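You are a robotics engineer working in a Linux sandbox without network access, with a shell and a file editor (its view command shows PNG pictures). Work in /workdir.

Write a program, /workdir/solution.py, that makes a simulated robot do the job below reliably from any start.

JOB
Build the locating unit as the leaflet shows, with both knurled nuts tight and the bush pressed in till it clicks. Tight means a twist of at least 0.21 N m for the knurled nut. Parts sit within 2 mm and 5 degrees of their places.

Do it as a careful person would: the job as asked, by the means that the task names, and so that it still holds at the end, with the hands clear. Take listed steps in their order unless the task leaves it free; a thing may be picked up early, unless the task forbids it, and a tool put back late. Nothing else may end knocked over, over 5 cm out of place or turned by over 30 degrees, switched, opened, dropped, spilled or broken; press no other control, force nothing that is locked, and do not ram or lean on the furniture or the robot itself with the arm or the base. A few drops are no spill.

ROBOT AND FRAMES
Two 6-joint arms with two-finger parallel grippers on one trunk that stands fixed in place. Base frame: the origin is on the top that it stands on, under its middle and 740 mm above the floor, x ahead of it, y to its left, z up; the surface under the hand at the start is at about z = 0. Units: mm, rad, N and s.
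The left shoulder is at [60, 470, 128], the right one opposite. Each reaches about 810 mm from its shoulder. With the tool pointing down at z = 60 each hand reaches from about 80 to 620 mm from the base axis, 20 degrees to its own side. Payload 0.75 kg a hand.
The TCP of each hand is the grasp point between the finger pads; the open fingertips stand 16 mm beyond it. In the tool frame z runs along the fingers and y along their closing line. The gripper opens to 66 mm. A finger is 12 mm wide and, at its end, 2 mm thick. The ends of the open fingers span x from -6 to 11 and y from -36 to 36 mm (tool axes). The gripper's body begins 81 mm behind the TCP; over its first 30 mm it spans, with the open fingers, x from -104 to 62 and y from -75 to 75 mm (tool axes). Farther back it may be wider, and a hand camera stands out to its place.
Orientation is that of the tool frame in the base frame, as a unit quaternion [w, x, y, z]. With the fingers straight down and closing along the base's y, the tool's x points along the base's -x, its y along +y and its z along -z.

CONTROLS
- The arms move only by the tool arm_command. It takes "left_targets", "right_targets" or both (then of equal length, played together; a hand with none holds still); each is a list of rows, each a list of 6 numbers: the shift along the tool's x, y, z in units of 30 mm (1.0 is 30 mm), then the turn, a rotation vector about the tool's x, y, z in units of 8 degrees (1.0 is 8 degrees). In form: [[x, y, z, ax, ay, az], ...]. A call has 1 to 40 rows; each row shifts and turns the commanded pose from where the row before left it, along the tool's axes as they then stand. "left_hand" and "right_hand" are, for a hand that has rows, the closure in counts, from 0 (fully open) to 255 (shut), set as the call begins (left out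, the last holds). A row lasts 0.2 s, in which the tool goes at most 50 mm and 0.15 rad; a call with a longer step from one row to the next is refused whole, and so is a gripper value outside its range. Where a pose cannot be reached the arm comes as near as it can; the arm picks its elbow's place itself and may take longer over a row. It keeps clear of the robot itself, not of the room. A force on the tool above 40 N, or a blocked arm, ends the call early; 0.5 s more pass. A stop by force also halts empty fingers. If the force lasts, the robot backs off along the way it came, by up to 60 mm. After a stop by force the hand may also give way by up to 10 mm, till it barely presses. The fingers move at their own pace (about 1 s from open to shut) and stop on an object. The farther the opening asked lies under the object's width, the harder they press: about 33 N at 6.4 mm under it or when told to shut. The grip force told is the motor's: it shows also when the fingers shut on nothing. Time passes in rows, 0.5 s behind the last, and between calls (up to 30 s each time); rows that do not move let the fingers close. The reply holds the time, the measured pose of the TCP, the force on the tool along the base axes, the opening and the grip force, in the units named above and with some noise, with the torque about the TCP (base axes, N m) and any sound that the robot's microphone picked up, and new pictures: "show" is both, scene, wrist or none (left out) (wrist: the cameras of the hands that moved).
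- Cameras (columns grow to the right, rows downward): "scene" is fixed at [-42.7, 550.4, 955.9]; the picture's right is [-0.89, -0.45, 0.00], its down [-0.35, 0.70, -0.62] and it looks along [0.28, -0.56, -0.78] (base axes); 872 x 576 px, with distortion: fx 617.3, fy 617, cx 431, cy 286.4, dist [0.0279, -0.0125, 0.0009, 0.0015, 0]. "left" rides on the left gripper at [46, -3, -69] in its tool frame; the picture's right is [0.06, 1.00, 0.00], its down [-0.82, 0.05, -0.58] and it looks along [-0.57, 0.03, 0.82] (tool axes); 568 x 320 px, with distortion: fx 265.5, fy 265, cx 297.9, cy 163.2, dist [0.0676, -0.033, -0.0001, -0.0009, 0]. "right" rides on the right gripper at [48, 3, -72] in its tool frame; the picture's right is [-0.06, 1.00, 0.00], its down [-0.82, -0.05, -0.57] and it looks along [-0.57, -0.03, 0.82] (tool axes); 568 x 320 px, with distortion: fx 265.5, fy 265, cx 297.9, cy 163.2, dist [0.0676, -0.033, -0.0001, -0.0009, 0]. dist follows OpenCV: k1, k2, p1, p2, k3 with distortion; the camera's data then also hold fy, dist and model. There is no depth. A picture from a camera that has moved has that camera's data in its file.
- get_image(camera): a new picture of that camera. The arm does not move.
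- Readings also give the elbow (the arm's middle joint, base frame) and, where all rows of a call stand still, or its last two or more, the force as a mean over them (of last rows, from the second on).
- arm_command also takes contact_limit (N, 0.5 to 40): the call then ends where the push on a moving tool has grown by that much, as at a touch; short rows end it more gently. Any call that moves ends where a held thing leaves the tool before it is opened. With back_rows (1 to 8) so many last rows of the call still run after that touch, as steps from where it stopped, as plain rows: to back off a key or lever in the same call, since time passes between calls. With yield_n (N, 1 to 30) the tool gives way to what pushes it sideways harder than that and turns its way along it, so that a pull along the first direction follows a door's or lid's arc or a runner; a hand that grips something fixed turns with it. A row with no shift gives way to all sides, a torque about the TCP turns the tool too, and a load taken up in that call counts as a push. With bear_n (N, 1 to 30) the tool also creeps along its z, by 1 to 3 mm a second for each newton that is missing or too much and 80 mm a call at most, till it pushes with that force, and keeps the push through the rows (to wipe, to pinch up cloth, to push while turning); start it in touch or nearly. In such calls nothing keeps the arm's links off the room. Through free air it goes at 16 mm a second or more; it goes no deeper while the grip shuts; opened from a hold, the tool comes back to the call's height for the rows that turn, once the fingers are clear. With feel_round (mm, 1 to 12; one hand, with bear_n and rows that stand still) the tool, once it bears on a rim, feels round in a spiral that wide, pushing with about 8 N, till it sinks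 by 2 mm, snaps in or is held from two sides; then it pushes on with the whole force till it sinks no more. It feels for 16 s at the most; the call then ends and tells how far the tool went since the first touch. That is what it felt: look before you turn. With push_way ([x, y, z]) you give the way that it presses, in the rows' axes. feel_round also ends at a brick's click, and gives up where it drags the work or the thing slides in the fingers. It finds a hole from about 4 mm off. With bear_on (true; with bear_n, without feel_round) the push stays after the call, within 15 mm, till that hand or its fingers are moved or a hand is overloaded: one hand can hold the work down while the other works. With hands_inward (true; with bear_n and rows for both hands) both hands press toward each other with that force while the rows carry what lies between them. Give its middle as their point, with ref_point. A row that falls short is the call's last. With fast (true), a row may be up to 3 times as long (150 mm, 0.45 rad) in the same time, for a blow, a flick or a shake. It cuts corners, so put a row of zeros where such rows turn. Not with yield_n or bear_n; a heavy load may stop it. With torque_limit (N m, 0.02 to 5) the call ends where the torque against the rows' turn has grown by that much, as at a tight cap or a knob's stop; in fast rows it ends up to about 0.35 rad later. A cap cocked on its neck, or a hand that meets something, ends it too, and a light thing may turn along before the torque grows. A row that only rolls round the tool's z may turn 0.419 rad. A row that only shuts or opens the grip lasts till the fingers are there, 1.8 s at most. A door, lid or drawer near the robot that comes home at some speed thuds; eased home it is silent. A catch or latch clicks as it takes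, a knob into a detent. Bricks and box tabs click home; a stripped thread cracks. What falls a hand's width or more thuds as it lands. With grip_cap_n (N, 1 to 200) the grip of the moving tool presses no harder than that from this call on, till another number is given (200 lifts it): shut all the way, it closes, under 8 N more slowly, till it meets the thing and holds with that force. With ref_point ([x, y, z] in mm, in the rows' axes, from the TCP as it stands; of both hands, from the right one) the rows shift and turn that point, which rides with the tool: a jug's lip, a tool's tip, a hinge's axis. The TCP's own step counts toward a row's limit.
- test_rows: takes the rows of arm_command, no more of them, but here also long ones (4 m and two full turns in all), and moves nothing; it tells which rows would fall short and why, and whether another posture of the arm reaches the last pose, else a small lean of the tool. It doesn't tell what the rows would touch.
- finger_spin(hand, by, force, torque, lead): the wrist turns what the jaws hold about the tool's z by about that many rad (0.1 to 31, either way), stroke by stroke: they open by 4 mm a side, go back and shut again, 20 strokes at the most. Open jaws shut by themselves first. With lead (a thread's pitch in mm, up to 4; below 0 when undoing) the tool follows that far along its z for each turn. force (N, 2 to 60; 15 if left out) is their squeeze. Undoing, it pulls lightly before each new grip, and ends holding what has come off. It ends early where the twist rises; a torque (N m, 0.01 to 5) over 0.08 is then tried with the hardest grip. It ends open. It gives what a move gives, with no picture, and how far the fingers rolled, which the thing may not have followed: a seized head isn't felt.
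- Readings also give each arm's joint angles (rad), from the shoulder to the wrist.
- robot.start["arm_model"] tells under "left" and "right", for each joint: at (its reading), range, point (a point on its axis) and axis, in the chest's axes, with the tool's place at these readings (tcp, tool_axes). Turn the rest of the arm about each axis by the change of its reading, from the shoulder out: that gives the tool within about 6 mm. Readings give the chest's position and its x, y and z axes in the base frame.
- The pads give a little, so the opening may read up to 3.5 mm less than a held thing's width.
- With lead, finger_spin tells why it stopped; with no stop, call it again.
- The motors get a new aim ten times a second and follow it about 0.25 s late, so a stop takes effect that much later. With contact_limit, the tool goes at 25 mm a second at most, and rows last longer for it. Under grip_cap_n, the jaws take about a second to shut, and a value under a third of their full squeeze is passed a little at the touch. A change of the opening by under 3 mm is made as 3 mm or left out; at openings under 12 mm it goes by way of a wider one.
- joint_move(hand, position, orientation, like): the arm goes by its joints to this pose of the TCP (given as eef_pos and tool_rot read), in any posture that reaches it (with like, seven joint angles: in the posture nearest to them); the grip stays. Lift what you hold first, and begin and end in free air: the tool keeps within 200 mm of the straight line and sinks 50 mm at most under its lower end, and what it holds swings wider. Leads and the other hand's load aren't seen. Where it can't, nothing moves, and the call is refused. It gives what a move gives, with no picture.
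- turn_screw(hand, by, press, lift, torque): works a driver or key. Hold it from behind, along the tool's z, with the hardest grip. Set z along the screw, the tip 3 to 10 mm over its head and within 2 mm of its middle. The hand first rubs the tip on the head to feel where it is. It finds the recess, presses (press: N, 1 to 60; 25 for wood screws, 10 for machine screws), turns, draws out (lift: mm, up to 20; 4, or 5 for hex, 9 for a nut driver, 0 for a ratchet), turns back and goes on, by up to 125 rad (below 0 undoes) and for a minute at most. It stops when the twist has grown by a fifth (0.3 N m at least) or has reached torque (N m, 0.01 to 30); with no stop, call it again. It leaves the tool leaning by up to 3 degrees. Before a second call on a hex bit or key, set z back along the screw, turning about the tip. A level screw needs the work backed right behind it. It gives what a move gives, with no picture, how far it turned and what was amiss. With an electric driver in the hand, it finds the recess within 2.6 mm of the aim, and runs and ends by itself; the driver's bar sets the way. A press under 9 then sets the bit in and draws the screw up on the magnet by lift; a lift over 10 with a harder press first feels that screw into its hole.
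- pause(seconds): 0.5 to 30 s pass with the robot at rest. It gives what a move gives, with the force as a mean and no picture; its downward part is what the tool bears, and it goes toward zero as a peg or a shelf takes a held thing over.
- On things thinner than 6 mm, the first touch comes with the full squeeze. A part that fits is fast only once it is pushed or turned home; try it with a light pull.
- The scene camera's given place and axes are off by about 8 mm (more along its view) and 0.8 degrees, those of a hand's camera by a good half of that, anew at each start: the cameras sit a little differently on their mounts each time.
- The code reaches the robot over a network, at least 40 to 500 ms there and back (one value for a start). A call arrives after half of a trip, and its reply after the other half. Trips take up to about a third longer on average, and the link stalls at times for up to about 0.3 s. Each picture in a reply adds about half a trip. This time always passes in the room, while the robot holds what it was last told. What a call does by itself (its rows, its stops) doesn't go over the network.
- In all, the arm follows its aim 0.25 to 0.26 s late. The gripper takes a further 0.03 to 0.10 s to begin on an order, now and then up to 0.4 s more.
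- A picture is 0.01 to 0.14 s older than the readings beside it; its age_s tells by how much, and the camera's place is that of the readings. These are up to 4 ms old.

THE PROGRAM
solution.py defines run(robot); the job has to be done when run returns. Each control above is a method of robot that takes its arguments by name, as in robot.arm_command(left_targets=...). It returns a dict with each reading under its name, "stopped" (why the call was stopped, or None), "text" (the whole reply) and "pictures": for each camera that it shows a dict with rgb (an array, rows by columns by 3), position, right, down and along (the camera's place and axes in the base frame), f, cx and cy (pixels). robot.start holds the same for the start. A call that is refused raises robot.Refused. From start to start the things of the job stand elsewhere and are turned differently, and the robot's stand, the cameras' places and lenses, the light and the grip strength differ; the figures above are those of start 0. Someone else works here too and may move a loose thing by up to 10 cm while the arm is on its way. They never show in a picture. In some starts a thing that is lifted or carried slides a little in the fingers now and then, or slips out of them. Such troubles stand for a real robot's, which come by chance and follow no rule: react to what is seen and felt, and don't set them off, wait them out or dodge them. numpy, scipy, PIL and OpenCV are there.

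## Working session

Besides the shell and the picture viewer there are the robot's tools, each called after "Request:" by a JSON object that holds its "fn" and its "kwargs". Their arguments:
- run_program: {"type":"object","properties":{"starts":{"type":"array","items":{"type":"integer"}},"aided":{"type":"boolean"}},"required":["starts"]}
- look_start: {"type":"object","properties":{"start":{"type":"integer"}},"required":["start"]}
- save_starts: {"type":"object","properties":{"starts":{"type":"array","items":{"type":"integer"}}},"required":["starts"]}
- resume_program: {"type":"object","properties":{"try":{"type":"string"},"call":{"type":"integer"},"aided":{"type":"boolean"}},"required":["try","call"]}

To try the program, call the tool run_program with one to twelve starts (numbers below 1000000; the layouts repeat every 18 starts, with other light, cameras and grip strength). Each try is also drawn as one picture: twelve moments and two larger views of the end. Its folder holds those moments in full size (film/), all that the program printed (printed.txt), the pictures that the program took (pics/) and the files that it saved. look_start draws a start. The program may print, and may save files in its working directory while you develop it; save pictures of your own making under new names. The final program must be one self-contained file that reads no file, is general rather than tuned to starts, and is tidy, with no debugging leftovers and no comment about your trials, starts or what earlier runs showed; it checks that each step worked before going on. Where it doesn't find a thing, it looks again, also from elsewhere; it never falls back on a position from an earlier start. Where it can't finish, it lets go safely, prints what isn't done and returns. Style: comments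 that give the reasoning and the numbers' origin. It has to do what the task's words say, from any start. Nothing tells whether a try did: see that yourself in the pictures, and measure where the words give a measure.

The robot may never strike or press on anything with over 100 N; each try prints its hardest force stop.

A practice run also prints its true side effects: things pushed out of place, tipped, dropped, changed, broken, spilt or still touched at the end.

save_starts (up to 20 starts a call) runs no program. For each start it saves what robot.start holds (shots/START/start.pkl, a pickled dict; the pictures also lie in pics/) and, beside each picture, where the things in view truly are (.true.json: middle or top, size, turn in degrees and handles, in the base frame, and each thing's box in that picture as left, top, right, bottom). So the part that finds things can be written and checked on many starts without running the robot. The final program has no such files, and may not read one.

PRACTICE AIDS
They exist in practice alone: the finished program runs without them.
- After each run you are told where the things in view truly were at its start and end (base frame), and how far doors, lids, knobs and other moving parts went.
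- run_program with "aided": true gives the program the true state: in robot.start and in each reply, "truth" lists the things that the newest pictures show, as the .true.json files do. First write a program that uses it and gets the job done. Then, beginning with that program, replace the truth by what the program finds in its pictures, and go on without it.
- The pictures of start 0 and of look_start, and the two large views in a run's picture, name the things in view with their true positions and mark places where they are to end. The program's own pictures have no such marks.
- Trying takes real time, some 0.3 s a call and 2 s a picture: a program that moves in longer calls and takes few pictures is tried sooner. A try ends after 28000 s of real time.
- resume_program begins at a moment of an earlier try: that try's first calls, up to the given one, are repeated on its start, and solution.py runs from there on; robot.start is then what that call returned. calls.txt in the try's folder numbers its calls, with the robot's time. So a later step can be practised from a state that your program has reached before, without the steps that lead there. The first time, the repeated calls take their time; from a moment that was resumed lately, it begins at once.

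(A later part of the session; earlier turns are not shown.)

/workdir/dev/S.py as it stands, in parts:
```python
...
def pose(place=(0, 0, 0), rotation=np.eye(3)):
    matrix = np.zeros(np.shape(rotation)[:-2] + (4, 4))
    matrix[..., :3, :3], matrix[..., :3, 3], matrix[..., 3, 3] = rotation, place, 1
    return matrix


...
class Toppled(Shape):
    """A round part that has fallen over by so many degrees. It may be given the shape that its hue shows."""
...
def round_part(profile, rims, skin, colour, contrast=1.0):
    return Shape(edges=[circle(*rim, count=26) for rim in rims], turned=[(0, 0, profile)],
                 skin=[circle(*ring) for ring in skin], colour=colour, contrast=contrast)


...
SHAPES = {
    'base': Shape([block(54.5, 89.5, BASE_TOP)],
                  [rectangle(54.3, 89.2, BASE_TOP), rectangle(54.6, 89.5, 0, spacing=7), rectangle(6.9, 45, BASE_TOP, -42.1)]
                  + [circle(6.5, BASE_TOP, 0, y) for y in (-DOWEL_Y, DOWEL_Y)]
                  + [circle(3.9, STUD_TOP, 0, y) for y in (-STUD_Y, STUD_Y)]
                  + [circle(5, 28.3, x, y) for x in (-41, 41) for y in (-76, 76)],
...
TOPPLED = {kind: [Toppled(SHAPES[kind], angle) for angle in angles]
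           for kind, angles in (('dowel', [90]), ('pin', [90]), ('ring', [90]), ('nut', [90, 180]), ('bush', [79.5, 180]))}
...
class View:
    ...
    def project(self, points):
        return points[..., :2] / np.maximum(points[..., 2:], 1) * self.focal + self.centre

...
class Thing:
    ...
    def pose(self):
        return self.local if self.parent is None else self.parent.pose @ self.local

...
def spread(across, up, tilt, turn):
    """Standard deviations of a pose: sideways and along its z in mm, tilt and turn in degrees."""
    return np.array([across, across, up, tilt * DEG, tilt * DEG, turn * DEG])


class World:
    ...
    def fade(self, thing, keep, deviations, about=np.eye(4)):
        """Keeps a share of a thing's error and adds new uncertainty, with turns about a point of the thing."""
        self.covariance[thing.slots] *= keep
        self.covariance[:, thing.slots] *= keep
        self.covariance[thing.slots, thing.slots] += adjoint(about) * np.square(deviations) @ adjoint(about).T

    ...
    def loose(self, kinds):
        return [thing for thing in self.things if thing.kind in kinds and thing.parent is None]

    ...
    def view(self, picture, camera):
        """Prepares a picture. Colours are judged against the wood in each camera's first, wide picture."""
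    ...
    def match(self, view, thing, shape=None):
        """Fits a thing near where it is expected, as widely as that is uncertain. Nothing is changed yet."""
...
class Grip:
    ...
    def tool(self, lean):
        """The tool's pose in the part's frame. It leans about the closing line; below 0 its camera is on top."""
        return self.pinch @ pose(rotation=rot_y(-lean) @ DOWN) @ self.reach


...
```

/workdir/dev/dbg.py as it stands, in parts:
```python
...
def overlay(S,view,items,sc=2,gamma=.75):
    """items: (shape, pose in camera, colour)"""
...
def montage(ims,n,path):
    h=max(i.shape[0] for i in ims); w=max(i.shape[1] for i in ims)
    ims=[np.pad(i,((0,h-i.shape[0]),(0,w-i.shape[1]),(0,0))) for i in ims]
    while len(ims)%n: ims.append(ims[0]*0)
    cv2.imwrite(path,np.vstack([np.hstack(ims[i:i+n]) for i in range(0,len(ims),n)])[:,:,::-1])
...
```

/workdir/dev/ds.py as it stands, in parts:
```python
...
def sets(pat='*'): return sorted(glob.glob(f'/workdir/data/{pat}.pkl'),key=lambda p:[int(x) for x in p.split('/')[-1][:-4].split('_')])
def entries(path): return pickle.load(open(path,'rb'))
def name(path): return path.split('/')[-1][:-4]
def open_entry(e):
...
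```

```bash
cd /workdir; cat src/a_geometry.py src/b_shapes.py; cat tmp/post.py; cat tmp/ev1.py
```

```text
"""Builds the locating unit: dowels, riser, blue and red shim, retainer, washers, nuts, bush, ring, pin.

The arms' readings are off by several degrees while the fits have a few tenths of a millimetre of play, so
everything rests on the cameras. Each thing has a small model whose edges are fitted to the pictures, and one
Kalman filter holds the poses of all things together with the errors of the joints and of the camera mounts.
Before a part is put in, the part and its seat are measured in the same picture, where those errors cancel.

Units are mm, rad and N. A pose is a 4 x 4 matrix; a twist is a shift followed by a rotation vector.
"""
import copy
import itertools
from contextlib import suppress
from functools import cached_property

import cv2
import numpy as np

DEG = np.pi / 180
HANDS = ('left', 'right')


# ---------------------------------------------------------------------------------------------- rigid motions

def rot_y(angle):
    c, s = np.cos(angle), np.sin(angle)
    return np.stack([c, 0 * c, s, 0 * c, 1 + 0 * c, 0 * c, -s, 0 * c, c], -1).reshape(np.shape(c) + (3, 3))


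def rot_z(angle):
    c, s = np.cos(angle), np.sin(angle)
    return np.stack([c, -s, 0 * c, s, c, 0 * c, 0 * c, 0 * c, 1 + 0 * c], -1).reshape(np.shape(c) + (3, 3))


def pose(place=(0, 0, 0), rotation=np.eye(3)):
    matrix = np.zeros(np.shape(rotation)[:-2] + (4, 4))
    matrix[..., :3, :3], matrix[..., :3, 3], matrix[..., 3, 3] = rotation, place, 1
    return matrix


def inverse(matrix):
    return pose(-matrix[:3, :3].T @ matrix[:3, 3], matrix[:3, :3].T)


def apply(matrix, points):
    return np.asarray(points, float) @ matrix[:3, :3].T + matrix[:3, 3]


def raised(matrix, height):
    return pose((0, 0, height)) @ matrix


def moved(matrix, twist):
    """The pose after a twist along its own axes."""
    return matrix @ pose(twist[:3], cv2.Rodrigues(np.array(twist[3:], float))[0])


def between(first, second):
    """The twist that takes the first pose to the second."""
    step = inverse(first) @ second
    return np.r_[step[:3, 3], cv2.Rodrigues(step[:3, :3].copy())[0].ravel()]


def adjoint(matrix):
    """Carries a small twist from a pose's own axes to those of its parent."""
    result = np.zeros((6, 6))
    result[:3, :3] = result[3:, 3:] = matrix[:3, :3]
    result[:3, 3:] = np.cross(matrix[:3, 3], matrix[:3, :3].T).T
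    return result


def heading(vector):
    return np.arctan2(vector[1], vector[0])


def unit(vectors):
    return vectors / (np.linalg.norm(vectors, axis=-1, keepdims=True) + 1e-12)


# ---------------------------------------------------------------------------------------------- the arms' build

DOWN = np.diag([-1.0, 1.0, -1.0])
SHOULDER = {'left': np.array([60.0, 470.0, 128.0]), 'right': np.array([60.0, -470.0, 128.0])}
# From robot.start['arm_model']: the elbow lies 300 mm along and 60 mm off the upper arm, the wrist 300 mm
# farther on, and the TCP 199.7 mm beyond the wrist.
UPPER_ARM, ELBOW_OFFSET, FOREARM, HAND = np.hypot(300, 60), np.arctan2(60, 300), 300.0, 199.7


def links(hand, q):
    """Each joint's axis and a point on it (waist, shoulder, elbow, forearm, pitch, roll), and the tool's pose."""
    waist = rot_z(q[0])
    elbow = SHOULDER[hand] + (waist @ rot_y(q[1] + ELBOW_OFFSET))[:, 2] * UPPER_ARM
    forearm = waist @ rot_y(q[1] + q[2]) @ rot_z(q[3])
    wrist = elbow + forearm[:, 2] * FOREARM
    tool = forearm @ rot_y(q[4]) @ rot_z(q[5])
    axes = np.array([waist[:, 2], waist[:, 1], waist[:, 1], forearm[:, 2], forearm[:, 1], tool[:, 2]])
    points = np.array([SHOULDER[hand], SHOULDER[hand], elbow, wrist, wrist, wrist])
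    return axes, points, pose(wrist + tool[:, 2] * HAND, tool)


def forward(hand, q):
    return links(hand, q)[2]


def joints_for(hand, tool):
    """Joint angles for a tool pose or an array of them, elbow up. Beyond the reach the arm is stretched out toward it."""
    x, y, z = np.moveaxis(tool[..., :3, 3] - tool[..., :3, 2] * HAND - SHOULDER[hand], -1, 0)
    bend = np.arccos(np.clip((x * x + y * y + z * z - UPPER_ARM ** 2 - FOREARM ** 2) / (2 * UPPER_ARM * FOREARM), -1, 1))
    upper = np.arctan2(np.hypot(x, y), z) - np.arctan2(FOREARM * np.sin(bend), UPPER_ARM + FOREARM * np.cos(bend))
    rest = (rot_z(np.arctan2(y, x)) @ rot_y(upper + bend)).swapaxes(-1, -2) @ tool[..., :3, :3]
    return np.stack([np.arctan2(y, x), upper - ELBOW_OFFSET, bend + ELBOW_OFFSET, np.arctan2(rest[..., 1, 2], rest[..., 0, 2]),
                     np.arccos(np.clip(rest[..., 2, 2], -1, 1)), np.arctan2(rest[..., 2, 1], -rest[..., 2, 0])], -1)


# ---------------------------------------------------------------------------------------------- models of the things

def line(start, end, spacing=3.5):
    """Edge samples, each a point and a tangent."""
    start, end = np.array(start, float), np.array(end, float)
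    count = max(2, round(np.linalg.norm(end - start) / spacing))
    along = (np.arange(count)[:, None] + 0.5) / count
    return np.c_[start + along * (end - start), np.tile(unit(end - start), (count, 1))]


def outline(corners, spacing=3.5):
    return np.vstack([line(a, b, spacing) for a, b in zip(corners, corners[1:] + corners[:1])])


def rectangle(half_x, half_y, z, x=0, spacing=3.5):
    return outline([(x + i * half_x, j * half_y, z) for i, j in ((-1, -1), (1, -1), (1, 1), (-1, 1))], spacing)


def circle(radius, z, x=0, y=0, count=16):
    angles = np.linspace(0, 2 * np.pi, max(count, round(3 * radius)), endpoint=False)
    c, s = np.cos(angles), np.sin(angles)
    return np.c_[x + radius * c, y + radius * s, z + 0 * c, -s, c, 0 * c]


def block(half_x, half_y, height, x=0):
    """A solid: its middle's pose, its half sizes, and whether it is round about its z."""
    return pose((x, 0, height / 2)), (half_x, half_y, height / 2), False


def cylinder(radius, bottom, top, x=0, y=0):
    return pose((x, y, (bottom + top) / 2)), (radius, radius, (top - bottom) / 2), True


class Solids:
    """Blocks and cylinders, for lines of sight and for distances."""

    def __init__(self, solids):
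        self.inverses = np.array([inverse(middle) for middle, _, _ in solids]).reshape(-1, 4, 4)
        self.halves = np.array([half for _, half, _ in solids], float).reshape(-1, 1, 3)
        self.round = np.array([is_round for _, _, is_round in solids], bool).reshape(-1, 1)

    def _local(self, points):
        return points @ self.inverses[:, :3, :3].transpose(0, 2, 1) + self.inverses[:, None, :3, 3]

    def hide(self, points, eye, margin=-0.5):
        """Which points are hidden from the eye. With the solids shrunk a little, their own edges are not."""
        half = self.halves + margin
        start = self._local(points)
        way = self._local(eye[None]) - start + 1e-9
        one, other = (-half - start) / way, (half - start) / way
        enter, leave = np.minimum(one, other).max(2), np.maximum(one, other).min(2)
        square = (way[..., :2] ** 2).sum(2)
        nearest = -(start[..., :2] * way[..., :2]).sum(2) / square
        chord = np.sqrt(np.maximum(nearest ** 2 - ((start[..., :2] ** 2).sum(2) - half[..., 0] ** 2) / square, 0))
        enter = np.where(self.round, np.maximum(enter, nearest - chord), enter)
        leave = np.where(self.round, np.minimum(leave, nearest + chord), leave)
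        return (np.minimum(leave, 1) > np.maximum(enter, 0)).any(0)

    def distance(self, points):
        """From each point to the nearest solid; below zero inside."""
        local = self._local(points)
        out = np.abs(local) - self.halves
        radial = np.hypot(local[..., 0], local[..., 1]) - self.halves[..., 0]
        out[..., 0] = np.where(self.round, radial, out[..., 0])
        out[..., 1] = np.where(self.round, -1e3, out[..., 1])
        return (np.linalg.norm(np.maximum(out, 0), axis=2) + np.minimum(out.max(2), 0)).min(0, initial=1e3)


class Shape:
    """A thing's solids, edges and colour, with the origin in the middle of its underside.

    turned holds (x, y, profile of radii and heights) of its round portions, whose outline depends on the view;
    skin holds points that show its colour, beside points that don't; period is the turn after which it looks
    alike (0 if it is round); contrast scales how strong an edge has to be; deck is the height of its flat top.
    """

    own = np.eye(4)    # the part's own frame, which differs once it has toppled
    by_hue, slack = False, 0.0    # whether its edges are sought in the picture's hue, and how many mm they may be off

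    def __init__(self, solids=(), edges=(), turned=(), skin=(), beside=(), colour=None, period=0.0, contrast=1.0, deck=0.0):
        self.solids, self.colour, self.period, self.contrast, self.deck = list(solids), colour, period, contrast, deck
        self.fixed_edges = np.vstack([np.zeros((0, 6)), *edges])
        self.skin, self.beside = (np.vstack([np.zeros((0, 6)), *samples])[:, :3] for samples in (skin, beside))
        flanks = [np.zeros((0, 5))]
        for x, y, profile in turned:
            for (r0, z0), (r1, z1) in zip(profile, profile[1:]):
                if z1 > z0:
                    self.solids.append(cylinder(min(r0, r1), z0, z1, x, y))
                    flanks += [[x, y, r, z, (r1 - r0) / (z1 - z0)] for r, _, z, *_ in line((r0, 0, z0), (r1, 0, z1), 2.2)]
        self.flanks = np.vstack(flanks)
        self.body = Solids(self.solids)
        self.radius = np.linalg.norm(self.fixed_edges[:, :2], axis=1).max(initial=0)

    def edges(self, eye):
        """The edge samples that the thing itself doesn't hide from an eye given in its own frame.

        A last column is 1 for a true edge and 0 for the outline of a round flank.
        """
        x, y, radius, z, slope = self.flanks.T
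        grazing = (radius + slope * (eye[2] - z)) / (np.hypot(eye[0] - x, eye[1] - y) + 1e-9)
        samples = [np.c_[self.fixed_edges, np.ones(len(self.fixed_edges))]]
        for side in (-1, 1):
            angle = np.arctan2(eye[1] - y, eye[0] - x) + side * np.arccos(np.clip(grazing, -1, 1))
            c, s = np.cos(angle), np.sin(angle)
            samples.append(np.c_[x + radius * c, y + radius * s, z, slope * c, slope * s, 1 + 0 * c, 0 * c][abs(grazing) < 0.9])
        samples = np.vstack(samples)
        return samples[~self.body.hide(samples[:, :3], eye)]


class Toppled(Shape):
    """A round part that has fallen over by so many degrees. It may be given the shape that its hue shows."""

    def __init__(self, upright, angle, in_hue=None):
        rims = upright.fixed_edges[:, :3]
        own = pose(rotation=rot_y(angle * DEG)) @ pose((0, 0, -rims[:, 2].max() / 2))
        self.upright, self.own = in_hue or upright, raised(own, -apply(own, rims)[:, 2].min())
        self.by_hue, self.slack = (True, 1.0) if in_hue else (False, 0.0)
        super().__init__([(self.own @ middle, half, is_round) for middle, half, is_round in upright.solids],
                         [self._carry(self.upright.fixed_edges)], skin=[self._carry(np.tile(self.upright.skin, 2))],
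                         colour=upright.colour, period=0 if angle == 180 else 2 * np.pi, contrast=self.upright.contrast)

    def _carry(self, samples):
        return np.c_[apply(self.own, samples[:, :3]), samples[:, 3:6] @ self.own[:3, :3].T, samples[:, 6:]]

    def edges(self, eye):
        return self._carry(self.upright.edges(apply(inverse(self.own), eye)))


def plate(thickness, colour, marks=(), bosses=()):
    """The plates are 124 x 40 mm, with holes for the studs and the dowels."""
    holes = [circle(radius, thickness, side * x) for side in (-1, 1) for x, radius in ((STUD_Y, 5.7), (DOWEL_Y, 6.3))]
    corners = [line((x, y, 0), (x, y, thickness)) for x in (-61.9, 61.9) for y in (-19.9, 19.9)]
    edges = [rectangle(62, 20, thickness), rectangle(61.5, 19.5, 0), *corners, *holes, *marks]
    skin = [line((-60, y, thickness), (60, y, thickness), 10) for y in (-14, 14)]
    return Shape([block(62, 20, thickness), *bosses], edges, skin=skin, colour=colour, period=np.pi, deck=thickness)


def round_part(profile, rims, skin, colour, contrast=1.0):
    return Shape(edges=[circle(*rim, count=26) for rim in rims], turned=[(0, 0, profile)],
                 skin=[circle(*ring) for ring in skin], colour=colour, contrast=contrast)


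def dowel(*marks):
    """It mirrors what is around it, so its outline is faint."""
    return round_part([(5.9, 0), (5.9, 65)], [(5.9, 1), (4.9, 65), *marks], [(6, 35), (6, 55)], 'steel', 0.6)


def leaflet():
    """A sheet of 421 x 303 mm leaning back by 30 degrees on a prop; the origin is under the sheet's middle."""
    sheet, prop = pose((-76, 0, 2), rot_y(30 * DEG)), pose((117, 0, 0), rot_y(-9 * DEG))
    face = [tuple(corner) for corner in apply(sheet, [(0, -210.5, 0), (0, 210.5, 0), (0, 210.5, 303), (0, -210.5, 303)])]
    slabs = [(sheet @ pose((10, 0, 151)), (10, 210, 151), False), (prop @ pose((-10, 0, 132)), (10, 210, 132), False)]
    return Shape(slabs, [outline(face, 9)], colour='white', period=2 * np.pi, contrast=1.5, beside=[line((-95, -200, 0), (-95, 200, 0), 20)],
                 skin=[line(*apply(sheet, [(-1, -200, up), (-1, 200, up)]), 40) for up in (30, 120, 210, 285)])


# All sizes were measured by fitting these models to close pictures from many sides.
BASE_TOP, BOARD_TOP, RAIL_TOP, STUD_TOP = 24.0, 22.0, 20.0, 90.0
DOWEL_Y, STUD_Y = 26.0, 48.0
SHAPES = {
    'base': Shape([block(54.5, 89.5, BASE_TOP)],
                  [rectangle(54.3, 89.2, BASE_TOP), rectangle(54.6, 89.5, 0, spacing=7), rectangle(6.9, 45, BASE_TOP, -42.1)]
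                  + [circle(6.5, BASE_TOP, 0, y) for y in (-DOWEL_Y, DOWEL_Y)]
                  + [circle(3.9, STUD_TOP, 0, y) for y in (-STUD_Y, STUD_Y)]
                  + [circle(5, 28.3, x, y) for x in (-41, 41) for y in (-76, 76)],
                  turned=[(0, y, [(4.8, BASE_TOP), (4.8, STUD_TOP)]) for y in (-STUD_Y, STUD_Y)],
                  skin=[rectangle(27, 82, BASE_TOP, spacing=15), line((48, -60, BASE_TOP), (48, 60, BASE_TOP), 15)],
                  colour='steel', period=2 * np.pi, deck=BASE_TOP),
    'board': Shape([block(130, 75, BOARD_TOP)], [rectangle(129.6, 74.6, BOARD_TOP, spacing=6), rectangle(129.6, 74.4, 0, spacing=12)],
                   skin=[rectangle(122, 67, BOARD_TOP, spacing=25), line((-100, 0, BOARD_TOP), (100, 0, BOARD_TOP), 25)],
                   beside=[rectangle(145, 90, 0, spacing=25)], colour='white', period=np.pi, deck=BOARD_TOP),
    'leaflet': leaflet(),
    'rails': Shape([block(5, 38, RAIL_TOP, x) for x in (-33, 33)]),
    'riser': plate(30, 'yellow'),
    'blue shim': plate(5, 'blue'),
    'green shim': plate(4, 'green'),
    'red shim': plate(3, 'red'),
    'retainer': plate(14, 'black', [circle(11.5, 14), circle(14.85, 14.5), circle(18, 14.5)], [cylinder(17.5, 10, 14)]),
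    'dowel': dowel(),
    'washer': round_part([(12.8, 0), (12.8, 4)], [(12.8, 0.5), (12.7, 3.9), (5.7, 4)], [(9.5, 4)], 'steel'),
    'nut': round_part([(11, 0), (11, 7), (15.05, 7), (15.05, 20)], [(5.4, 0), (10.8, 0), (15.05, 7), (14.7, 20), (5.4, 20)],
                      [(8, 0), (15.1, 13), (10, 20)], 'black'),
    'bush': round_part([(11.3, 0), (11.3, 13.5), (13.8, 13.5), (13.8, 17)], [(8.5, 0), (11.3, 1.2), (13.7, 17), (8.5, 17)],
                       [(11, 17), (11.3, 6)], 'brass'),
    'ring': round_part([(16.9, 0), (16.9, 12)], [(16.85, 0), (16.85, 11.7), (8.4, 11.7)], [(12.7, 12)], 'orange'),
    'pin': round_part([(7.7, 0), (7.7, 27), (11.45, 27), (11.45, 56), (9, 66), (4, 74)], [(7.7, 0), (11.45, 27), (4, 74)],
                      [(11.45, 45), (10.2, 61), (6.5, 70)], 'polished'),
}
# Where parts are kept, by what lies under them: the dowels stand in holes of the board, whose dark rim shows
# better than they do, the washers lie on its posts, and the shims on two rails.
KEPT = {('dowel', 'board'): (dowel((7.6, 17)), 5.0), ('washer', 'board'): (SHAPES['washer'], 34.0),
        **{(kind, None): (SHAPES[kind], RAIL_TOP) for kind in SHAPES if 'shim' in kind}}
# How a part that has slipped out may lie: on its side or upside down. The bush's flange keeps its axis aslant.
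TOPPLED = {kind: [Toppled(SHAPES[kind], angle) for angle in angles]
           for kind, angles in (('dowel', [90]), ('pin', [90]), ('ring', [90]), ('nut', [90, 180]), ('bush', [79.5, 180]))}
# A dowel that lies on the wood mirrors it along its sides, so the steel's hue shows in a strip only 8 to 11 mm wide.
ON_WOOD = {TOPPLED['dowel'][0]: Toppled(SHAPES['dowel'], 90, round_part(
    [(4.7, 1), (4.7, 64)], [(4.7, 1), (4.7, 64)], [(5.9, 15), (5.9, 50)], 'steel'))}
# The robot's own stand: the camera mast at the origin, and each arm's foot plate and turret.
STAND = [cylinder(50, 0, 50), cylinder(35, 50, 400, -10)] + [
    cylinder(radius, 0, top, *SHOULDER[hand][:2]) for hand in HANDS for radius, top in ((105, 15), (70, 130))]


def finger_outline(width, side):
    """A finger as its hand's camera sees it (tool frame): down its back, round its tip and up its inner edge."""
    corners = np.array([(14.79, 14.87, -15), (9.01, 2.17, 14), (7.5, 0, 15.35), (0, 0, 15.1), (-1.38, 0, 14), (-21.18, 5.53, -40)])
    return (corners + (0, width / 2, 0)) * (1, side, 1)


def fingers(width):
    outlines = [finger_outline(width, side) for side in (-1, 1)]
    return Shape(edges=[line(corners[i], corners[i + 1], 1.5) for corners in outlines for i in (0, 2, 4)], contrast=4)


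import sys; sys.path.insert(0,'/workdir/dev')
from ds import *
for p in sets('017_*'):
  out=[]
  for e in entries(p):
    if e['step'] not in('nut','bush') or not e['phase'].endswith('take'): continue
    W,arm,view=open_entry(e)
    if arm.held: continue
    part=min(W.loose([e['step']]),key=lambda t:np.linalg.norm(t.pose[:2,3]-arm.tool.pose[:2,3]))
    W.fade(part,1,S.spread(1,0,0,1)); T=min(true_of(e,part.kind),key=lambda t:np.linalg.norm(np.array(t['centre'][:2])-part.pose[:2,3]))
    a,b=(W.match(view,part,sh) for sh in(S.SHAPES[part.kind],S.TOPPLED[part.kind][1]))
    out.append('%s%d%s %.2f/%.2f'%(part.kind[0],e['n'],'F' if T['tilt']>90 else '',a.merit,b.merit))
  if out: print(name(p),' | '.join(out))
from ds import *
out=[]
for p in sets():
    if int(name(p).split('_')[1])%2!=int(sys.argv[1]): continue
    for e in entries(p):
        if 'overlook' in e['phase'] or 'calibrate' in e['phase']: continue
        W,arm,view=open_entry(e)
        for t in W.all('base')+W.all('board'): W.track(view,t)
        for t in W.things:
            if t.kind and t.kind not in('rails','leaflet') and t.parent is not (arm.tool) and (t.parent is None or t.parent.kind=='base'):
                T=true_of(e,t.kind); d=min([np.linalg.norm(true_pose(x)[:3,3]-t.pose[:3,3]) for x in T],default=99)
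                if t.kind!='base' and d>13: continue
                P=S.apply(S.inverse(arm.camera.pose),t.pose[:3,3])
                if P[2]<30 or np.linalg.norm(P)>480: continue
                m=W.match(view,t)
                if m.seen<.3: continue
                sk=t.shape.skin; sk=sk[~t.shape.body.hide(sk,S.inverse(m.pose)[:3,3])]; sk=S.apply(m.pose,sk[m._in_sight(sk,W.solids(arm.camera.pose,[t]))])
                tint=S.sample(view.tints,view.project(sk)[None])[0]-view.wood if len(sk) else np.zeros((0,3))
                out.append((name(p),e['n'],t.kind,t.parent is not None,np.linalg.norm(P),m.seen,m.quality,m.rims,m.colour,m.strain,tint))
pickle.dump(out,open(f'/workdir/tmp/ev1_{sys.argv[1]}.pkl','wb'))
```

```bash
cd /workdir; export OMP_NUM_THREADS=1 OPENBLAS_NUM_THREADS=1; export PYTHONPATH=$PYTHONPATH:/workdir/dev; cat dev/ds.py; sed -i "s/sets('017_\*')/sets(sys.argv[1])/" tmp/post.py; python tmp/post.py '017_26*'; cat tmp/ev2.py
```

```text
"""dataset of views: for e in entries(run,start): W,arm,view=open_entry(e)"""
import sys,pickle,types,glob; sys.path.insert(0,'/workdir/dev')
import S, numpy as np, cv2
from dbg import *
cv2.setNumThreads(1)
def sets(pat='*'): return sorted(glob.glob(f'/workdir/data/{pat}.pkl'),key=lambda p:[int(x) for x in p.split('/')[-1][:-4].split('_')])
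def entries(path): return pickle.load(open(path,'rb'))
def name(path): return path.split('/')[-1][:-4]
def open_entry(e):
    s=pickle.loads(e['before']); W=s['world']
    for t in W.things: t.shape=S.SHAPES.get(t.kind,S.Shape()) if t.shape is None else S.KEPT['dowel','board'][0] if t.shape=='kept' else (lambda sh:S.ON_WOOD.get(sh,sh) if t.pose[2,3]<10 else sh)(S.TOPPLED[t.kind][t.shape])
    for k,v in S.World().__dict__.items(): W.__dict__.setdefault(k,v)
    for t in W.things:
        for k,v in S.Thing().__dict__.items(): t.__dict__.setdefault(k,v)
    arm=types.SimpleNamespace(**s['arms'][e['hand']])
    view=W.view(dict(e['pic'],rgb=cv2.imdecode(e['pic']['rgb'],1)),arm.camera); view=view.without_fingers(S.inverse(arm.camera.local),arm.width)
    return W,arm,view
def true_of(e,kind):
    return [t for t in e['truth'] or [] if t['name']==NAMES.get(kind,kind)]
def true_pose(t): return S.pose((*t['centre'][:2],t['foot_top_z'][0]),S.rot_z(t['yaw']*S.DEG))
"""search on survey views: hides each kind from the world, searches, compares with the truth"""
from ds import *
import time
S.print=lambda *a,**k:None
out=[]; astray=len(sys.argv)>2
for p in sets():
    if int(name(p).split('_')[1])%2!=int(sys.argv[1]) or name(p)=='014_3': continue
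    es=[e for e in entries(p) if e['phase'].endswith('survey')][:14]
    for e in es[::3 if astray else 1]:
        W,arm,view=open_entry(e)
        if not W.all('board'): continue
        for t in W.all('base')+W.all('board'): W.track(view,t)
        for t in W.loose(S.PARTS)+W.all('rails'): W.drop(t)
        for k in S.PARTS:
            T=[true_pose(t) for t in true_of(e,k)]; got=set(); t0=time.process_time()
            for _ in range(2 if k in('nut','dowel','washer') else 1):
                f=W.search(view,k,astray)
                if not f: break
                m=f[0]; t=W.enter(k,*f); d=[np.linalg.norm(x[:3,3]-t.pose[:3,3]) for x in T]; ok=min(d,default=99)<14 and np.argmin(d) not in got and not isinstance(t.shape,S.Toppled) and f[2] is S.RESTING
                if ok: got.add(np.argmin(d))
                out.append((name(p),e['n'],k,'ok' if ok else 'FALSE',m.quality,m.rims,m.colour,m.seen,np.linalg.norm(m.pose[:3,3]),t.pose[:3,3].round(),type(t.shape).__name__,time.process_time()-t0))
            sh=W.shown(view,S.sight(k))
            for i,x in enumerate(T):
                c=((x[:2,3]-S.CELLS[0,0,:2])/20).round().astype(int)
                if i not in got and x[2,3]<40 and (sh[c[0],c[1]] or 0): out.append((name(p),e['n'],k,'MISS',0,0,0,0,np.linalg.norm(x[:3,3]-arm.camera.pose[:3,3]),x[:3,3],'',0))
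pickle.dump(out,open(f'/workdir/tmp/ev2_{sys.argv[1]}.pkl','wb'))Traceback (most recent call last):
  File "/workdir/tmp/post.py", line 10, in <module>
    W.fade(part,1,S.spread(1,0,0,1)); T=min(true_of(e,part.kind),key=lambda t:np.linalg.norm(np.array(t['centre'][:2])-part.pose[:2,3]))
                                        ~~~^^^^^^^^^^^^^^^^^^^^^^^^^^^^^^^^^^^^^^^^^^^^^^^^^^^^^^^^^^^^^^^^^^^^^^^^^^^^^^^^^^^^^^^^^^^^^
ValueError: min() iterable argument is empty
```

```bash
cd /workdir; export OMP_NUM_THREADS=1 OPENBLAS_NUM_THREADS=1; export PYTHONPATH=$PYTHONPATH:/workdir/dev; sed -i "s/key=lambda t:np.linalg.norm(np.array(t\['centre'\]\[:2\])-part.pose\[:2,3\]))/key=lambda t:np.linalg.norm(np.array(t['centre'][:2])-part.pose[:2,3]),default={'tilt':0})/" tmp/post.py; python tmp/post.py '017_26*'; grep -n -i "nut" runs/017_start26/verbose.txt | head -40 | cut -c1-220
```

```text
017_26 n255 0.71/0.44 | n256 0.75/0.37 | n318 0.73/0.42 | n319 0.77/0.37 | n338F 0.69/0.71 | n339F 0.53/0.57 | n351 0.69/0.61 | n352 0.58/0.49
4:[32 142s]     found nut [ 326. -337.   22.] up 1.0 aslant False q 0.83 r 0.80 c 1.00 seen 1.00 d 207
5:[32 142s]     found nut [ 335. -273.   22.] up 1.0 aslant False q 0.68 r 0.65 c 0.98 seen 0.80 d 221
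18:[64 305s]   base@334,-52,-0 | leaflet@536,48,0 | board -7,-2,-0 | nut -7,-2,-0 | nut -7,-2,-0 | bush -7,-2,0 | washer -8,-2,0 | washer -8,-2,0 | dowel -7,-3,0 | dowel -7,-2,0 | riser -6,-1,-0 | retainer -6,-2,0 | ring
127:[254 786s] == checkpoint nut
128:[254 786s]   nut: right arm, lean 0, cost 0.8, shift 0.0 
135:[271 836s]     stroke: found True nut at [-0.02 -0.56  8.24 -0.01 -0.   -0.  ] tool miss [-0.8 -0.9  1.6]
137:[273 846s]     stroke: found True nut at [ 0.05 -0.55  7.06 -0.   -0.01 -0.  ] tool miss [ 0.2 -0.9  2. ]
139:[275 856s]     stroke: found True nut at [ 0.08 -0.42  5.54 -0.01 -0.   -0.  ] tool miss [ 0.1 -0.4 -0.8]
141:[277 865s]     stroke: found True nut at [ 0.2  -0.49  4.34  0.   -0.01 -0.  ] tool miss [-0.7  0.1  1. ]
143:[279 875s]     stroke: found True nut at [ 0.2  -0.42  2.98  0.   -0.01 -0.  ] tool miss [0.7 0.  1. ]
149:[285 889s]     stroke: found True nut at [ 0.11 -0.57  1.88 -0.01 -0.01 -0.  ] tool miss [ 0.9 -0.4 -2.6]
181:[317 925s]    TRUTH nut ([340.0, -2.0, 90.0], -40.0, 0, [80.0, 100.0]) seat [334.   -3.9  79.8]
182:[317 925s] == checkpoint nut
183:[317 925s]   nut: right arm, lean 0, cost 0.4, shift 0.0 
184:[328 952s] FORCED DROP nut row 19 of 25 at [341.8, -106.5, 140.5] [([429.0, -160.0, 10.0], 180.0, 180, [0.0, 20.0]), ([340.0, -2.0, 90.0], -40.0, 0, [80.0, 100.0])]
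185:[328 952s] nut: the right arm was stopped: forced drop
186:[332 961s]     found nut [ 419. -163.   -0.] up 1.0 aslant False q 0.77 r 0.77 c 0.56 seen 0.86 d 247
187:[333 968s]     missed nut [ 419. -163.   -0.] q 0.26 seen 1.00 credit 0
188:[336 983s]     found nut [ 423. -166.   -0.] up 1.0 aslant False q 0.81 r 0.80 c 0.62 seen 1.00 d 271
189:[337 988s]   nut: right arm, lean -10, cost 5.9, shift 0.0 by way of the top
190:[350 1028s]   nut: right arm, lean 0, cost 0.1, shift 0.0 
196:[365 1068s]     stroke: found False nut at [0.   0.   7.69 0.   0.   0.  ] tool miss [ 0.3 -1.5  3.5]
198:[366 1073s] nut: the fingers have lost it
241:[414 1141s]     stroke: found True nut at [ 0.12 -0.85 -4.8  -0.   -0.02  0.  ] tool miss [-1.5 -0.9  1.5]
283:[456 1189s]     stroke: found True nut at [-0.19 -0.7  -4.42  0.   -0.02  0.  ] tool miss [ 0.1 -0.5  2.6]
325:[498 1238s]     stroke: found True nut at [ 0.31 -0.78 -4.35 -0.   -0.01  0.  ] tool miss [-0.8  0.   2. ]
367:[540 1288s]     stroke: found True nut at [-0.4  -0.6  -4.52 -0.   -0.02  0.  ] tool miss [ 0.4 -0.6  0.1]
409:[582 1336s]     stroke: found True nut at [ 0.11 -0.9  -4.4   0.   -0.02  0.  ] tool miss [-0.3 -0.5 -0.3]
451:[624 1386s]     stroke: found True nut at [ 0.21 -0.37 -4.85 -0.   -0.01  0.  ] tool miss [-0.2 -0.2 -0.7]
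493:[666 1435s]     stroke: found True nut at [-0.06 -0.49 -4.49  0.   -0.02  0.  ] tool miss [ 0.2 -0.1 -0.4]
535:[708 1484s]     stroke: found True nut at [ 0.31 -0.64 -4.5   0.01 -0.01  0.  ] tool miss [ 0.  -0.1 -0.4]
577:[750 1532s]     stroke: found True nut at [ 0.26 -0.68 -4.62  0.01 -0.01  0.  ] tool miss [-0.1 -0.4 -0. ]
619:[792 1581s]     stroke: found True nut at [ 0.29 -0.6  -4.43  0.   -0.01  0.  ] tool miss [ 0.1 -0.2  0.7]
661:[834 1630s]     stroke: found True nut at [ 0.1  -0.78 -4.27  0.   -0.01  0.  ] tool miss [0.5 0.8 0.7]
703:[876 1679s]     stroke: found True nut at [ 0.05 -0.95 -4.28  0.01 -0.01  0.  ] tool miss [ 0.  -0.7  0.9]
745:[918 1728s]     stroke: found True nut at [ 0.26 -0.89 -4.34  0.01 -0.02  0.  ] tool miss [-0.  -0.4  0.7]
787:[960 1778s]     stroke: found True nut at [ 0.06 -0.79 -4.39  0.01 -0.01  0.  ] tool miss [-0.4  0.4  0.9]
788:[960 1778s] nut: it does not get tight
831:[1008 1844s]     stroke: found True nut at [ 0.16 -0.76 -4.67  0.   -0.01  0.  ] tool miss [-1.7 -0.6  0.2]
873:[1050 1893s]     stroke: found True nut at [-0.3  -0.23 -4.09  0.   -0.02  0.  ] tool miss [ 0.  -0.   1.2]
```

```bash
cd /workdir; export OMP_NUM_THREADS=1 OPENBLAS_NUM_THREADS=1; export PYTHONPATH=$PYTHONPATH:/workdir/dev; cat dev/dbg.py | head -60; cat tmp/ly.py
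```

```text
import numpy as np, cv2, pickle, json
np.set_printoptions(precision=2, suppress=True, linewidth=200)
def overlay(S,view,items,sc=2,gamma=.75):
    """items: (shape, pose in camera, colour)"""
    im=((np.clip(view.image,0,255)/255)**gamma*255); im[view.valid==0]*=(1,.7,1)
    im=cv2.resize(im.astype(np.uint8),None,fx=sc,fy=sc,interpolation=cv2.INTER_CUBIC)
    for it in items:
        shape,M,col=it[:3]
        E=shape.edges(S.inverse(M)[:3,3]); P=S.apply(M,E[:,:3]); ok=view.shows(P)
        if len(it)>3 and it[3] is not None: ok&=~it[3].hide(P,np.zeros(3))
        for u in (view.project(P[ok])+.5)*sc-.5: cv2.circle(im,tuple(int(x) for x in u.round()),0 if sc<3 else 1,col,-1)
    return im
def montage(ims,n,path):
    h=max(i.shape[0] for i in ims); w=max(i.shape[1] for i in ims)
    ims=[np.pad(i,((0,h-i.shape[0]),(0,w-i.shape[1]),(0,0))) for i in ims]
    while len(ims)%n: ims.append(ims[0]*0)
    cv2.imwrite(path,np.vstack([np.hstack(ims[i:i+n]) for i in range(0,len(ims),n)])[:,:,::-1])
def campose(S,p):
    u,_,v=np.linalg.svd(np.array([p['right'],p['down'],p['along']]).T); return S.pose(p['position'],u@v)
NAMES={'riser':'riser block','retainer':'pin retainer','ring':'rest ring','pin':'bullet nose pin','board':'parts board','nut':'knurled nut','bush':'pin bush','washer':'thick washer'}
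def truths(i):
    D={}
    for c in ['scene','left','right']:
        for t in json.load(open(f'/workdir/shots/{i}/pics/000_{c}.true.json'))['things']: D[(t['name'],tuple(t['centre']))]=t
    out={}
    for k in sorted(D): out.setdefault(k[0],[]).append(D[k])
    return out
import sys; sys.path.insert(0,'/workdir/dev')
from ds import *
st=sys.argv[1]; D={e['n']:e for e in entries(f'/workdir/data/017_{st}.pkl')}; ims=[]
for n in map(int,sys.argv[2:]):
    e=D[n]; W,arm,view=open_entry(e)
    part=[t for t in W.loose(['dowel']) if isinstance(t.shape,S.Toppled)]
    if part: part=part[0]; m=W.match(view,part); exp=W.relative(view.camera,part)[0]; print(n,'sd',np.sqrt(np.diag(W.relative(view.camera,part)[2])).round(2))
    else:
        f=W.search(view,'dowel',True); m=f[0]; exp=m.pose
    print(n,'q %.2f r %.2f c %.2f seen %.2f strain %.1f'%(m.quality,m.rims,m.colour,m.seen,m.strain),(view.camera.pose@m.pose)[:3,3].round(1),[(t['centre'],t['yaw']) for t in true_of(e,'dowel') if t['tilt']>45])
    im=overlay(S,view,[(m.shape,exp,(255,0,0)),(m.shape,m.pose,(0,255,0))],4); u=(view.project(m.pose[:3,3])*4).astype(int)
    im=np.pad(im,((220,220),(220,220),(0,0))); ims.append(im[u[1]:u[1]+440,u[0]:u[0]+440])
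montage(ims,3,'/workdir/tmp/a.png')
```

```bash
cd /workdir; export OMP_NUM_THREADS=1 OPENBLAS_NUM_THREADS=1; export PYTHONPATH=$PYTHONPATH:/workdir/dev; cat > tmp/flip.py <<'E'
from ds import *
D={e['n']:e for e in entries(f'/workdir/data/017_26.pkl')}; ims=[]
for n in (256,338,339,351,352):
    e=D[n]; W,arm,view=open_entry(e)
    part=min(W.loose(['nut']),key=lambda t:np.linalg.norm(t.pose[:2,3]-arm.tool.pose[:2,3])); W.fade(part,1,S.spread(1,0,0,1))
    for sh in(None,S.SHAPES['nut'],S.TOPPLED['nut'][1]):
        m=W.match(view,part,sh); print(n,'q %.2f r %.2f c %.2f seen %.2f strain %.1f'%(m.quality,m.rims,m.colour,m.seen,m.strain),(view.camera.pose@m.pose)[:3,3].round(1))
        im=overlay(S,view,[(m.shape,m.pose,(0,255,0))] if sh else [],4,.6); u=(view.project(m.pose[:3,3])*4).astype(int)
        im=np.pad(im,((200,200),(200,200),(0,0))); ims.append(im[u[1]+30:u[1]+330,u[0]+30:u[0]+370])
ims=[ims[3*j+i] for i in range(3) for j in range(5)]
montage(ims,5,'/workdir/tmp/a.png')
E
python tmp/flip.py
```

```text
256 q 0.78 r 0.76 c 1.00 seen 1.00 strain 1.4 [ 326.9 -337.2   22.5]
256 q 0.78 r 0.76 c 1.00 seen 1.00 strain 1.4 [ 326.9 -337.2   22.5]
256 q 0.44 r 0.42 c 1.00 seen 1.00 strain 5.5 [ 328.1 -336.6   25.1]
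338 q 0.78 r 0.76 c 0.89 seen 1.00 strain 3.7 [ 422.8 -161.2   -1.4]
338 q 0.78 r 0.76 c 0.89 seen 1.00 strain 3.7 [ 422.8 -161.2   -1.4]
338 q 0.78 r 0.78 c 0.89 seen 1.00 strain 3.3 [ 422.5 -161.5   -0.5]
339 q 0.61 r 0.57 c 0.86 seen 1.00 strain 2.6 [ 423.3 -161.9   -2.4]
339 q 0.61 r 0.57 c 0.86 seen 1.00 strain 2.6 [ 423.3 -161.9   -2.4]
339 q 0.62 r 0.61 c 0.90 seen 1.00 strain 1.5 [ 422.8 -162.4    0.2]
351 q 0.83 r 0.80 c 0.73 seen 1.00 strain 1.4 [ 209.1 -239.7   -1. ]
351 q 0.83 r 0.80 c 0.73 seen 1.00 strain 1.4 [ 209.1 -239.7   -1. ]
351 q 0.75 r 0.72 c 0.71 seen 1.00 strain 1.7 [ 209.6 -239.2    1.4]
352 q 0.74 r 0.71 c 0.68 seen 1.00 strain 3.2 [ 209.4 -239.3   -2.1]
352 q 0.74 r 0.71 c 0.68 seen 1.00 strain 3.2 [ 209.4 -239.3   -2.1]
352 q 0.63 r 0.61 c 0.67 seen 1.00 strain 2.8 [ 210.5 -238.3    1. ]
```

View /workdir/tmp/a.png

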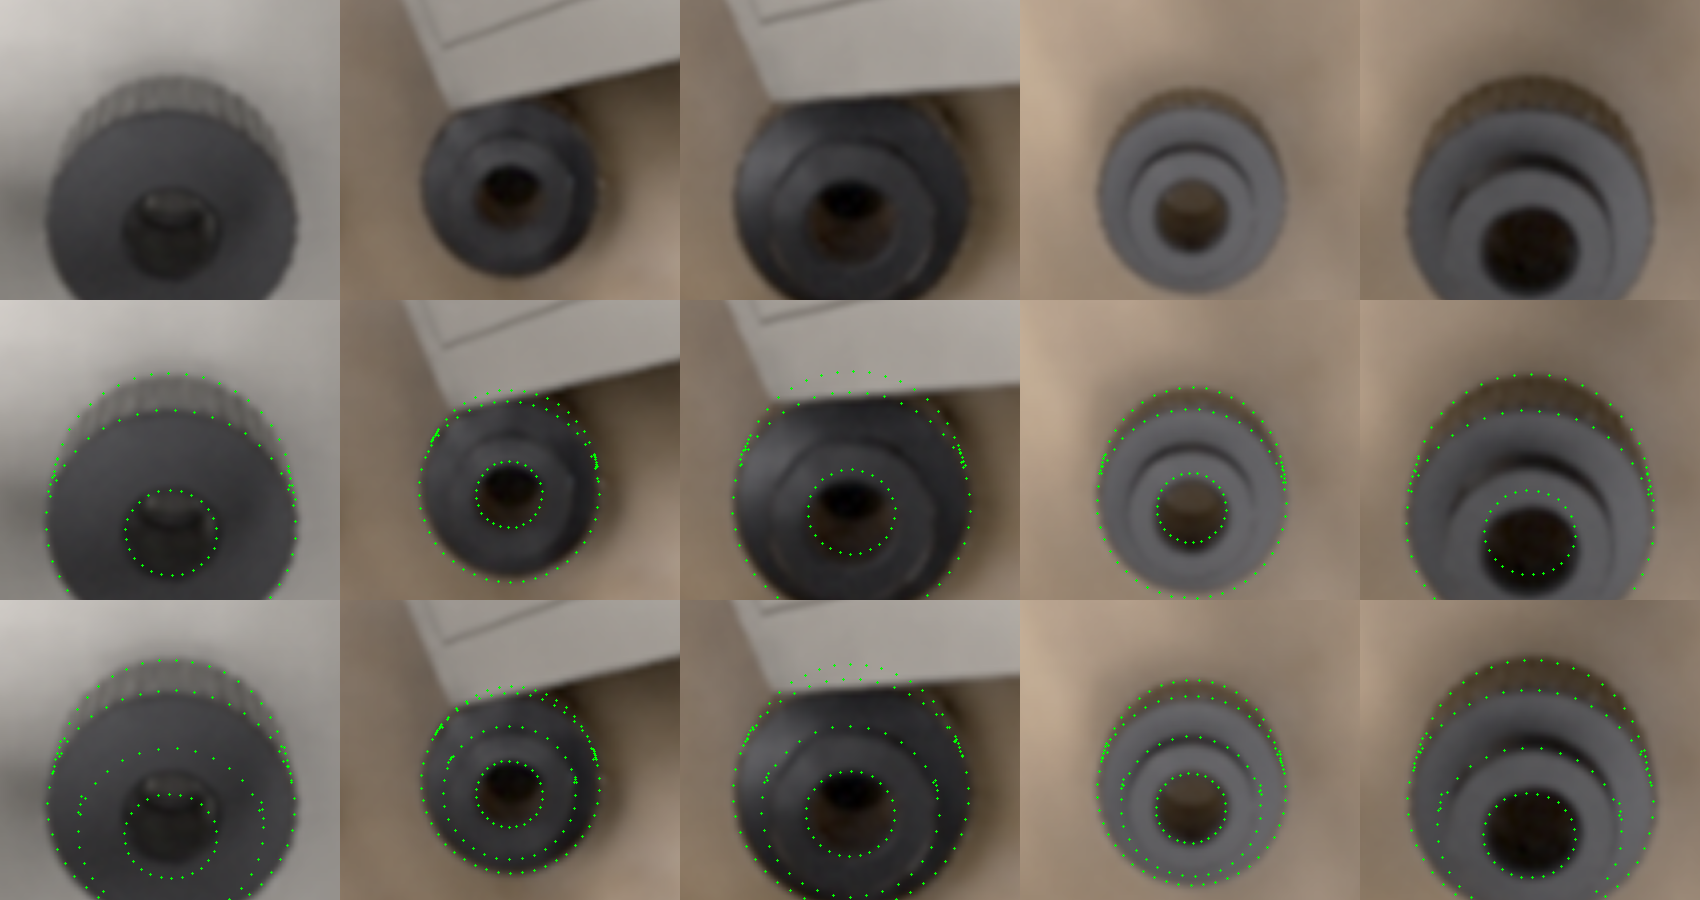

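```bash
cd /workdir; export OMP_NUM_THREADS=1 OPENBLAS_NUM_THREADS=1; export PYTHONPATH=$PYTHONPATH:/workdir/dev; cat > tmp/flip2.py <<'E'
from ds import *
D={e['n']:e for e in entries(f'/workdir/data/017_26.pkl')}; V=[]
for n in (255,256,338,339,351,352):
    e=D[n]; W,arm,view=open_entry(e)
    part=min(W.loose(['nut']),key=lambda t:np.linalg.norm(t.pose[:2,3]-arm.tool.pose[:2,3])); W.fade(part,1,S.spread(1,0,0,1)); V.append((W,view,part))
print('upright',[round(float(W.match(v,p).merit),2) for W,v,p in V])
for r in(9.5,10,10.4,10.8):
  for h in(6,7,8):
   for foot in(0,1):
    sh=S.Toppled(S.round_part([(r,0),(r,h),(15.05,h),(15.05,20)],[(5.4,0),(r-.2,0),(14.9,h),(14.9,20),(5.4,20)]+[(r+.1,h)]*foot,[(8,0),(12.5,h)],'black'),180)
    print(r,h,foot,[round(float(W.match(v,p,sh).merit),2) for W,v,p in V])
E
python tmp/flip2.py
```

```text
upright [0.71, 0.75, 0.69, 0.53, 0.69, 0.58]
9.5 6 0 [0.45, 0.42, 0.7, 0.66, 0.86, 0.68]
9.5 6 1 [0.4, 0.34, 0.7, 0.64, 0.87, 0.68]
9.5 7 0 [0.42, 0.35, 0.7, 0.63, 0.8, 0.65]
9.5 7 1 [0.37, 0.31, 0.35, 0.61, 0.78, 0.65]
9.5 8 0 [0.41, 0.34, 0.7, 0.55, 0.76, 0.56]
9.5 8 1 [0.36, 0.31, 0.71, 0.54, 0.74, 0.55]
10 6 0 [0.44, 0.41, 0.78, 0.64, 0.82, 0.75]
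10 6 1 [0.39, 0.35, 0.37, 0.64, 0.82, 0.73]
10 7 0 [0.43, 0.34, 0.78, 0.65, 0.78, 0.71]
10 7 1 [0.38, 0.32, 0.38, 0.66, 0.79, 0.74]
10 8 0 [0.41, 0.34, 0.79, 0.56, 0.72, 0.63]
10 8 1 [0.36, 0.28, 0.36, 0.58, 0.74, 0.66]
10.4 6 0 [0.44, 0.42, 0.36, 0.7, 0.73, 0.72]
10.4 6 1 [0.38, 0.34, 0.38, 0.68, 0.74, 0.72]
10.4 7 0 [0.43, 0.33, 0.36, 0.7, 0.72, 0.71]
10.4 7 1 [0.37, 0.33, 0.36, 0.61, 0.76, 0.67]
10.4 8 0 [0.4, 0.31, 0.38, 0.56, 0.72, 0.68]
10.4 8 1 [0.35, 0.28, 0.38, 0.53, 0.74, 0.61]
10.8 6 0 [0.44, 0.41, 0.32, 0.64, 0.75, 0.64]
10.8 6 1 [0.37, 0.32, 0.33, 0.6, 0.69, 0.65]
10.8 7 0 [0.42, 0.31, 0.33, 0.62, 0.71, 0.69]
10.8 7 1 [0.37, 0.28, 0.34, 0.56, 0.72, 0.59]
10.8 8 0 [0.4, 0.31, 0.33, 0.49, 0.73, 0.59]
10.8 8 1 [0.35, 0.3, 0.34, 0.44, 0.64, 0.55]
```

```bash
cd /workdir; export OMP_NUM_THREADS=1 OPENBLAS_NUM_THREADS=1; export PYTHONPATH=$PYTHONPATH:/workdir/dev; cat dev/ed.py; cat > tmp/flip3.py <<'E'
from ds import *
V=[]
for p in sets('017_*'):
  for e in entries(p):
    if e['step']!='nut' or not e['phase'].endswith('take') or name(p)=='017_26': continue
    W,arm,view=open_entry(e)
    if arm.held: continue
    part=min(W.loose(['nut']),key=lambda t:np.linalg.norm(t.pose[:2,3]-arm.tool.pose[:2,3])); W.fade(part,1,S.spread(1,0,0,1)); V.append((W,view,part))
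print(len(V))
for h in(5.5,6,6.5,7):
    sh=S.round_part([(10,0),(10,h),(15.05,h),(15.05,20)],[(5.4,0),(9.8,0),(15,h),(14.7,20),(5.4,20)],[(8,0),(12.5,h),(15.1,13),(10,20)],'black')
    M=[W.match(v,p,sh) for W,v,p in V]; F=[W.match(v,p,S.Toppled(sh,180)) for W,v,p in V]
    d=np.array([a.merit-b.merit for a,b in zip(M,F)])
    print(h,np.mean([m.merit for m in M]).round(3),np.mean([m.strain for m in M]).round(2),np.sort(d)[:5].round(2))
E
python tmp/flip3.py
```

```text
def sub(p,a,b):
    import glob
    p=glob.glob(f'/workdir/src/{p}_*.py')[0] if len(p)==1 else p
    s=open(p).read(); assert s.count(a)>=1,('MISSING',p,a[:70]); open(p,'w').write(s.replace(a,b))
def cut(p,a,b,new):
    """replaces from the start of a up to the start of b"""
    import glob
    p=glob.glob(f'/workdir/src/{p}_*.py')[0]; s=open(p).read(); i=s.index(a); j=s.index(b,i+1) if b else len(s); open(p,'w').write(s[:i]+new+s[j:])
26
5.5 0.722 1.53 [-0.01  0.06  0.1   0.16  0.16]
6 0.723 1.59 [-0.01  0.12  0.17  0.17  0.19]
6.5 0.728 1.66 [-0.02  0.19  0.2   0.24  0.24]
7 0.729 1.67 [-0.01  0.18  0.18  0.22  0.23]
```

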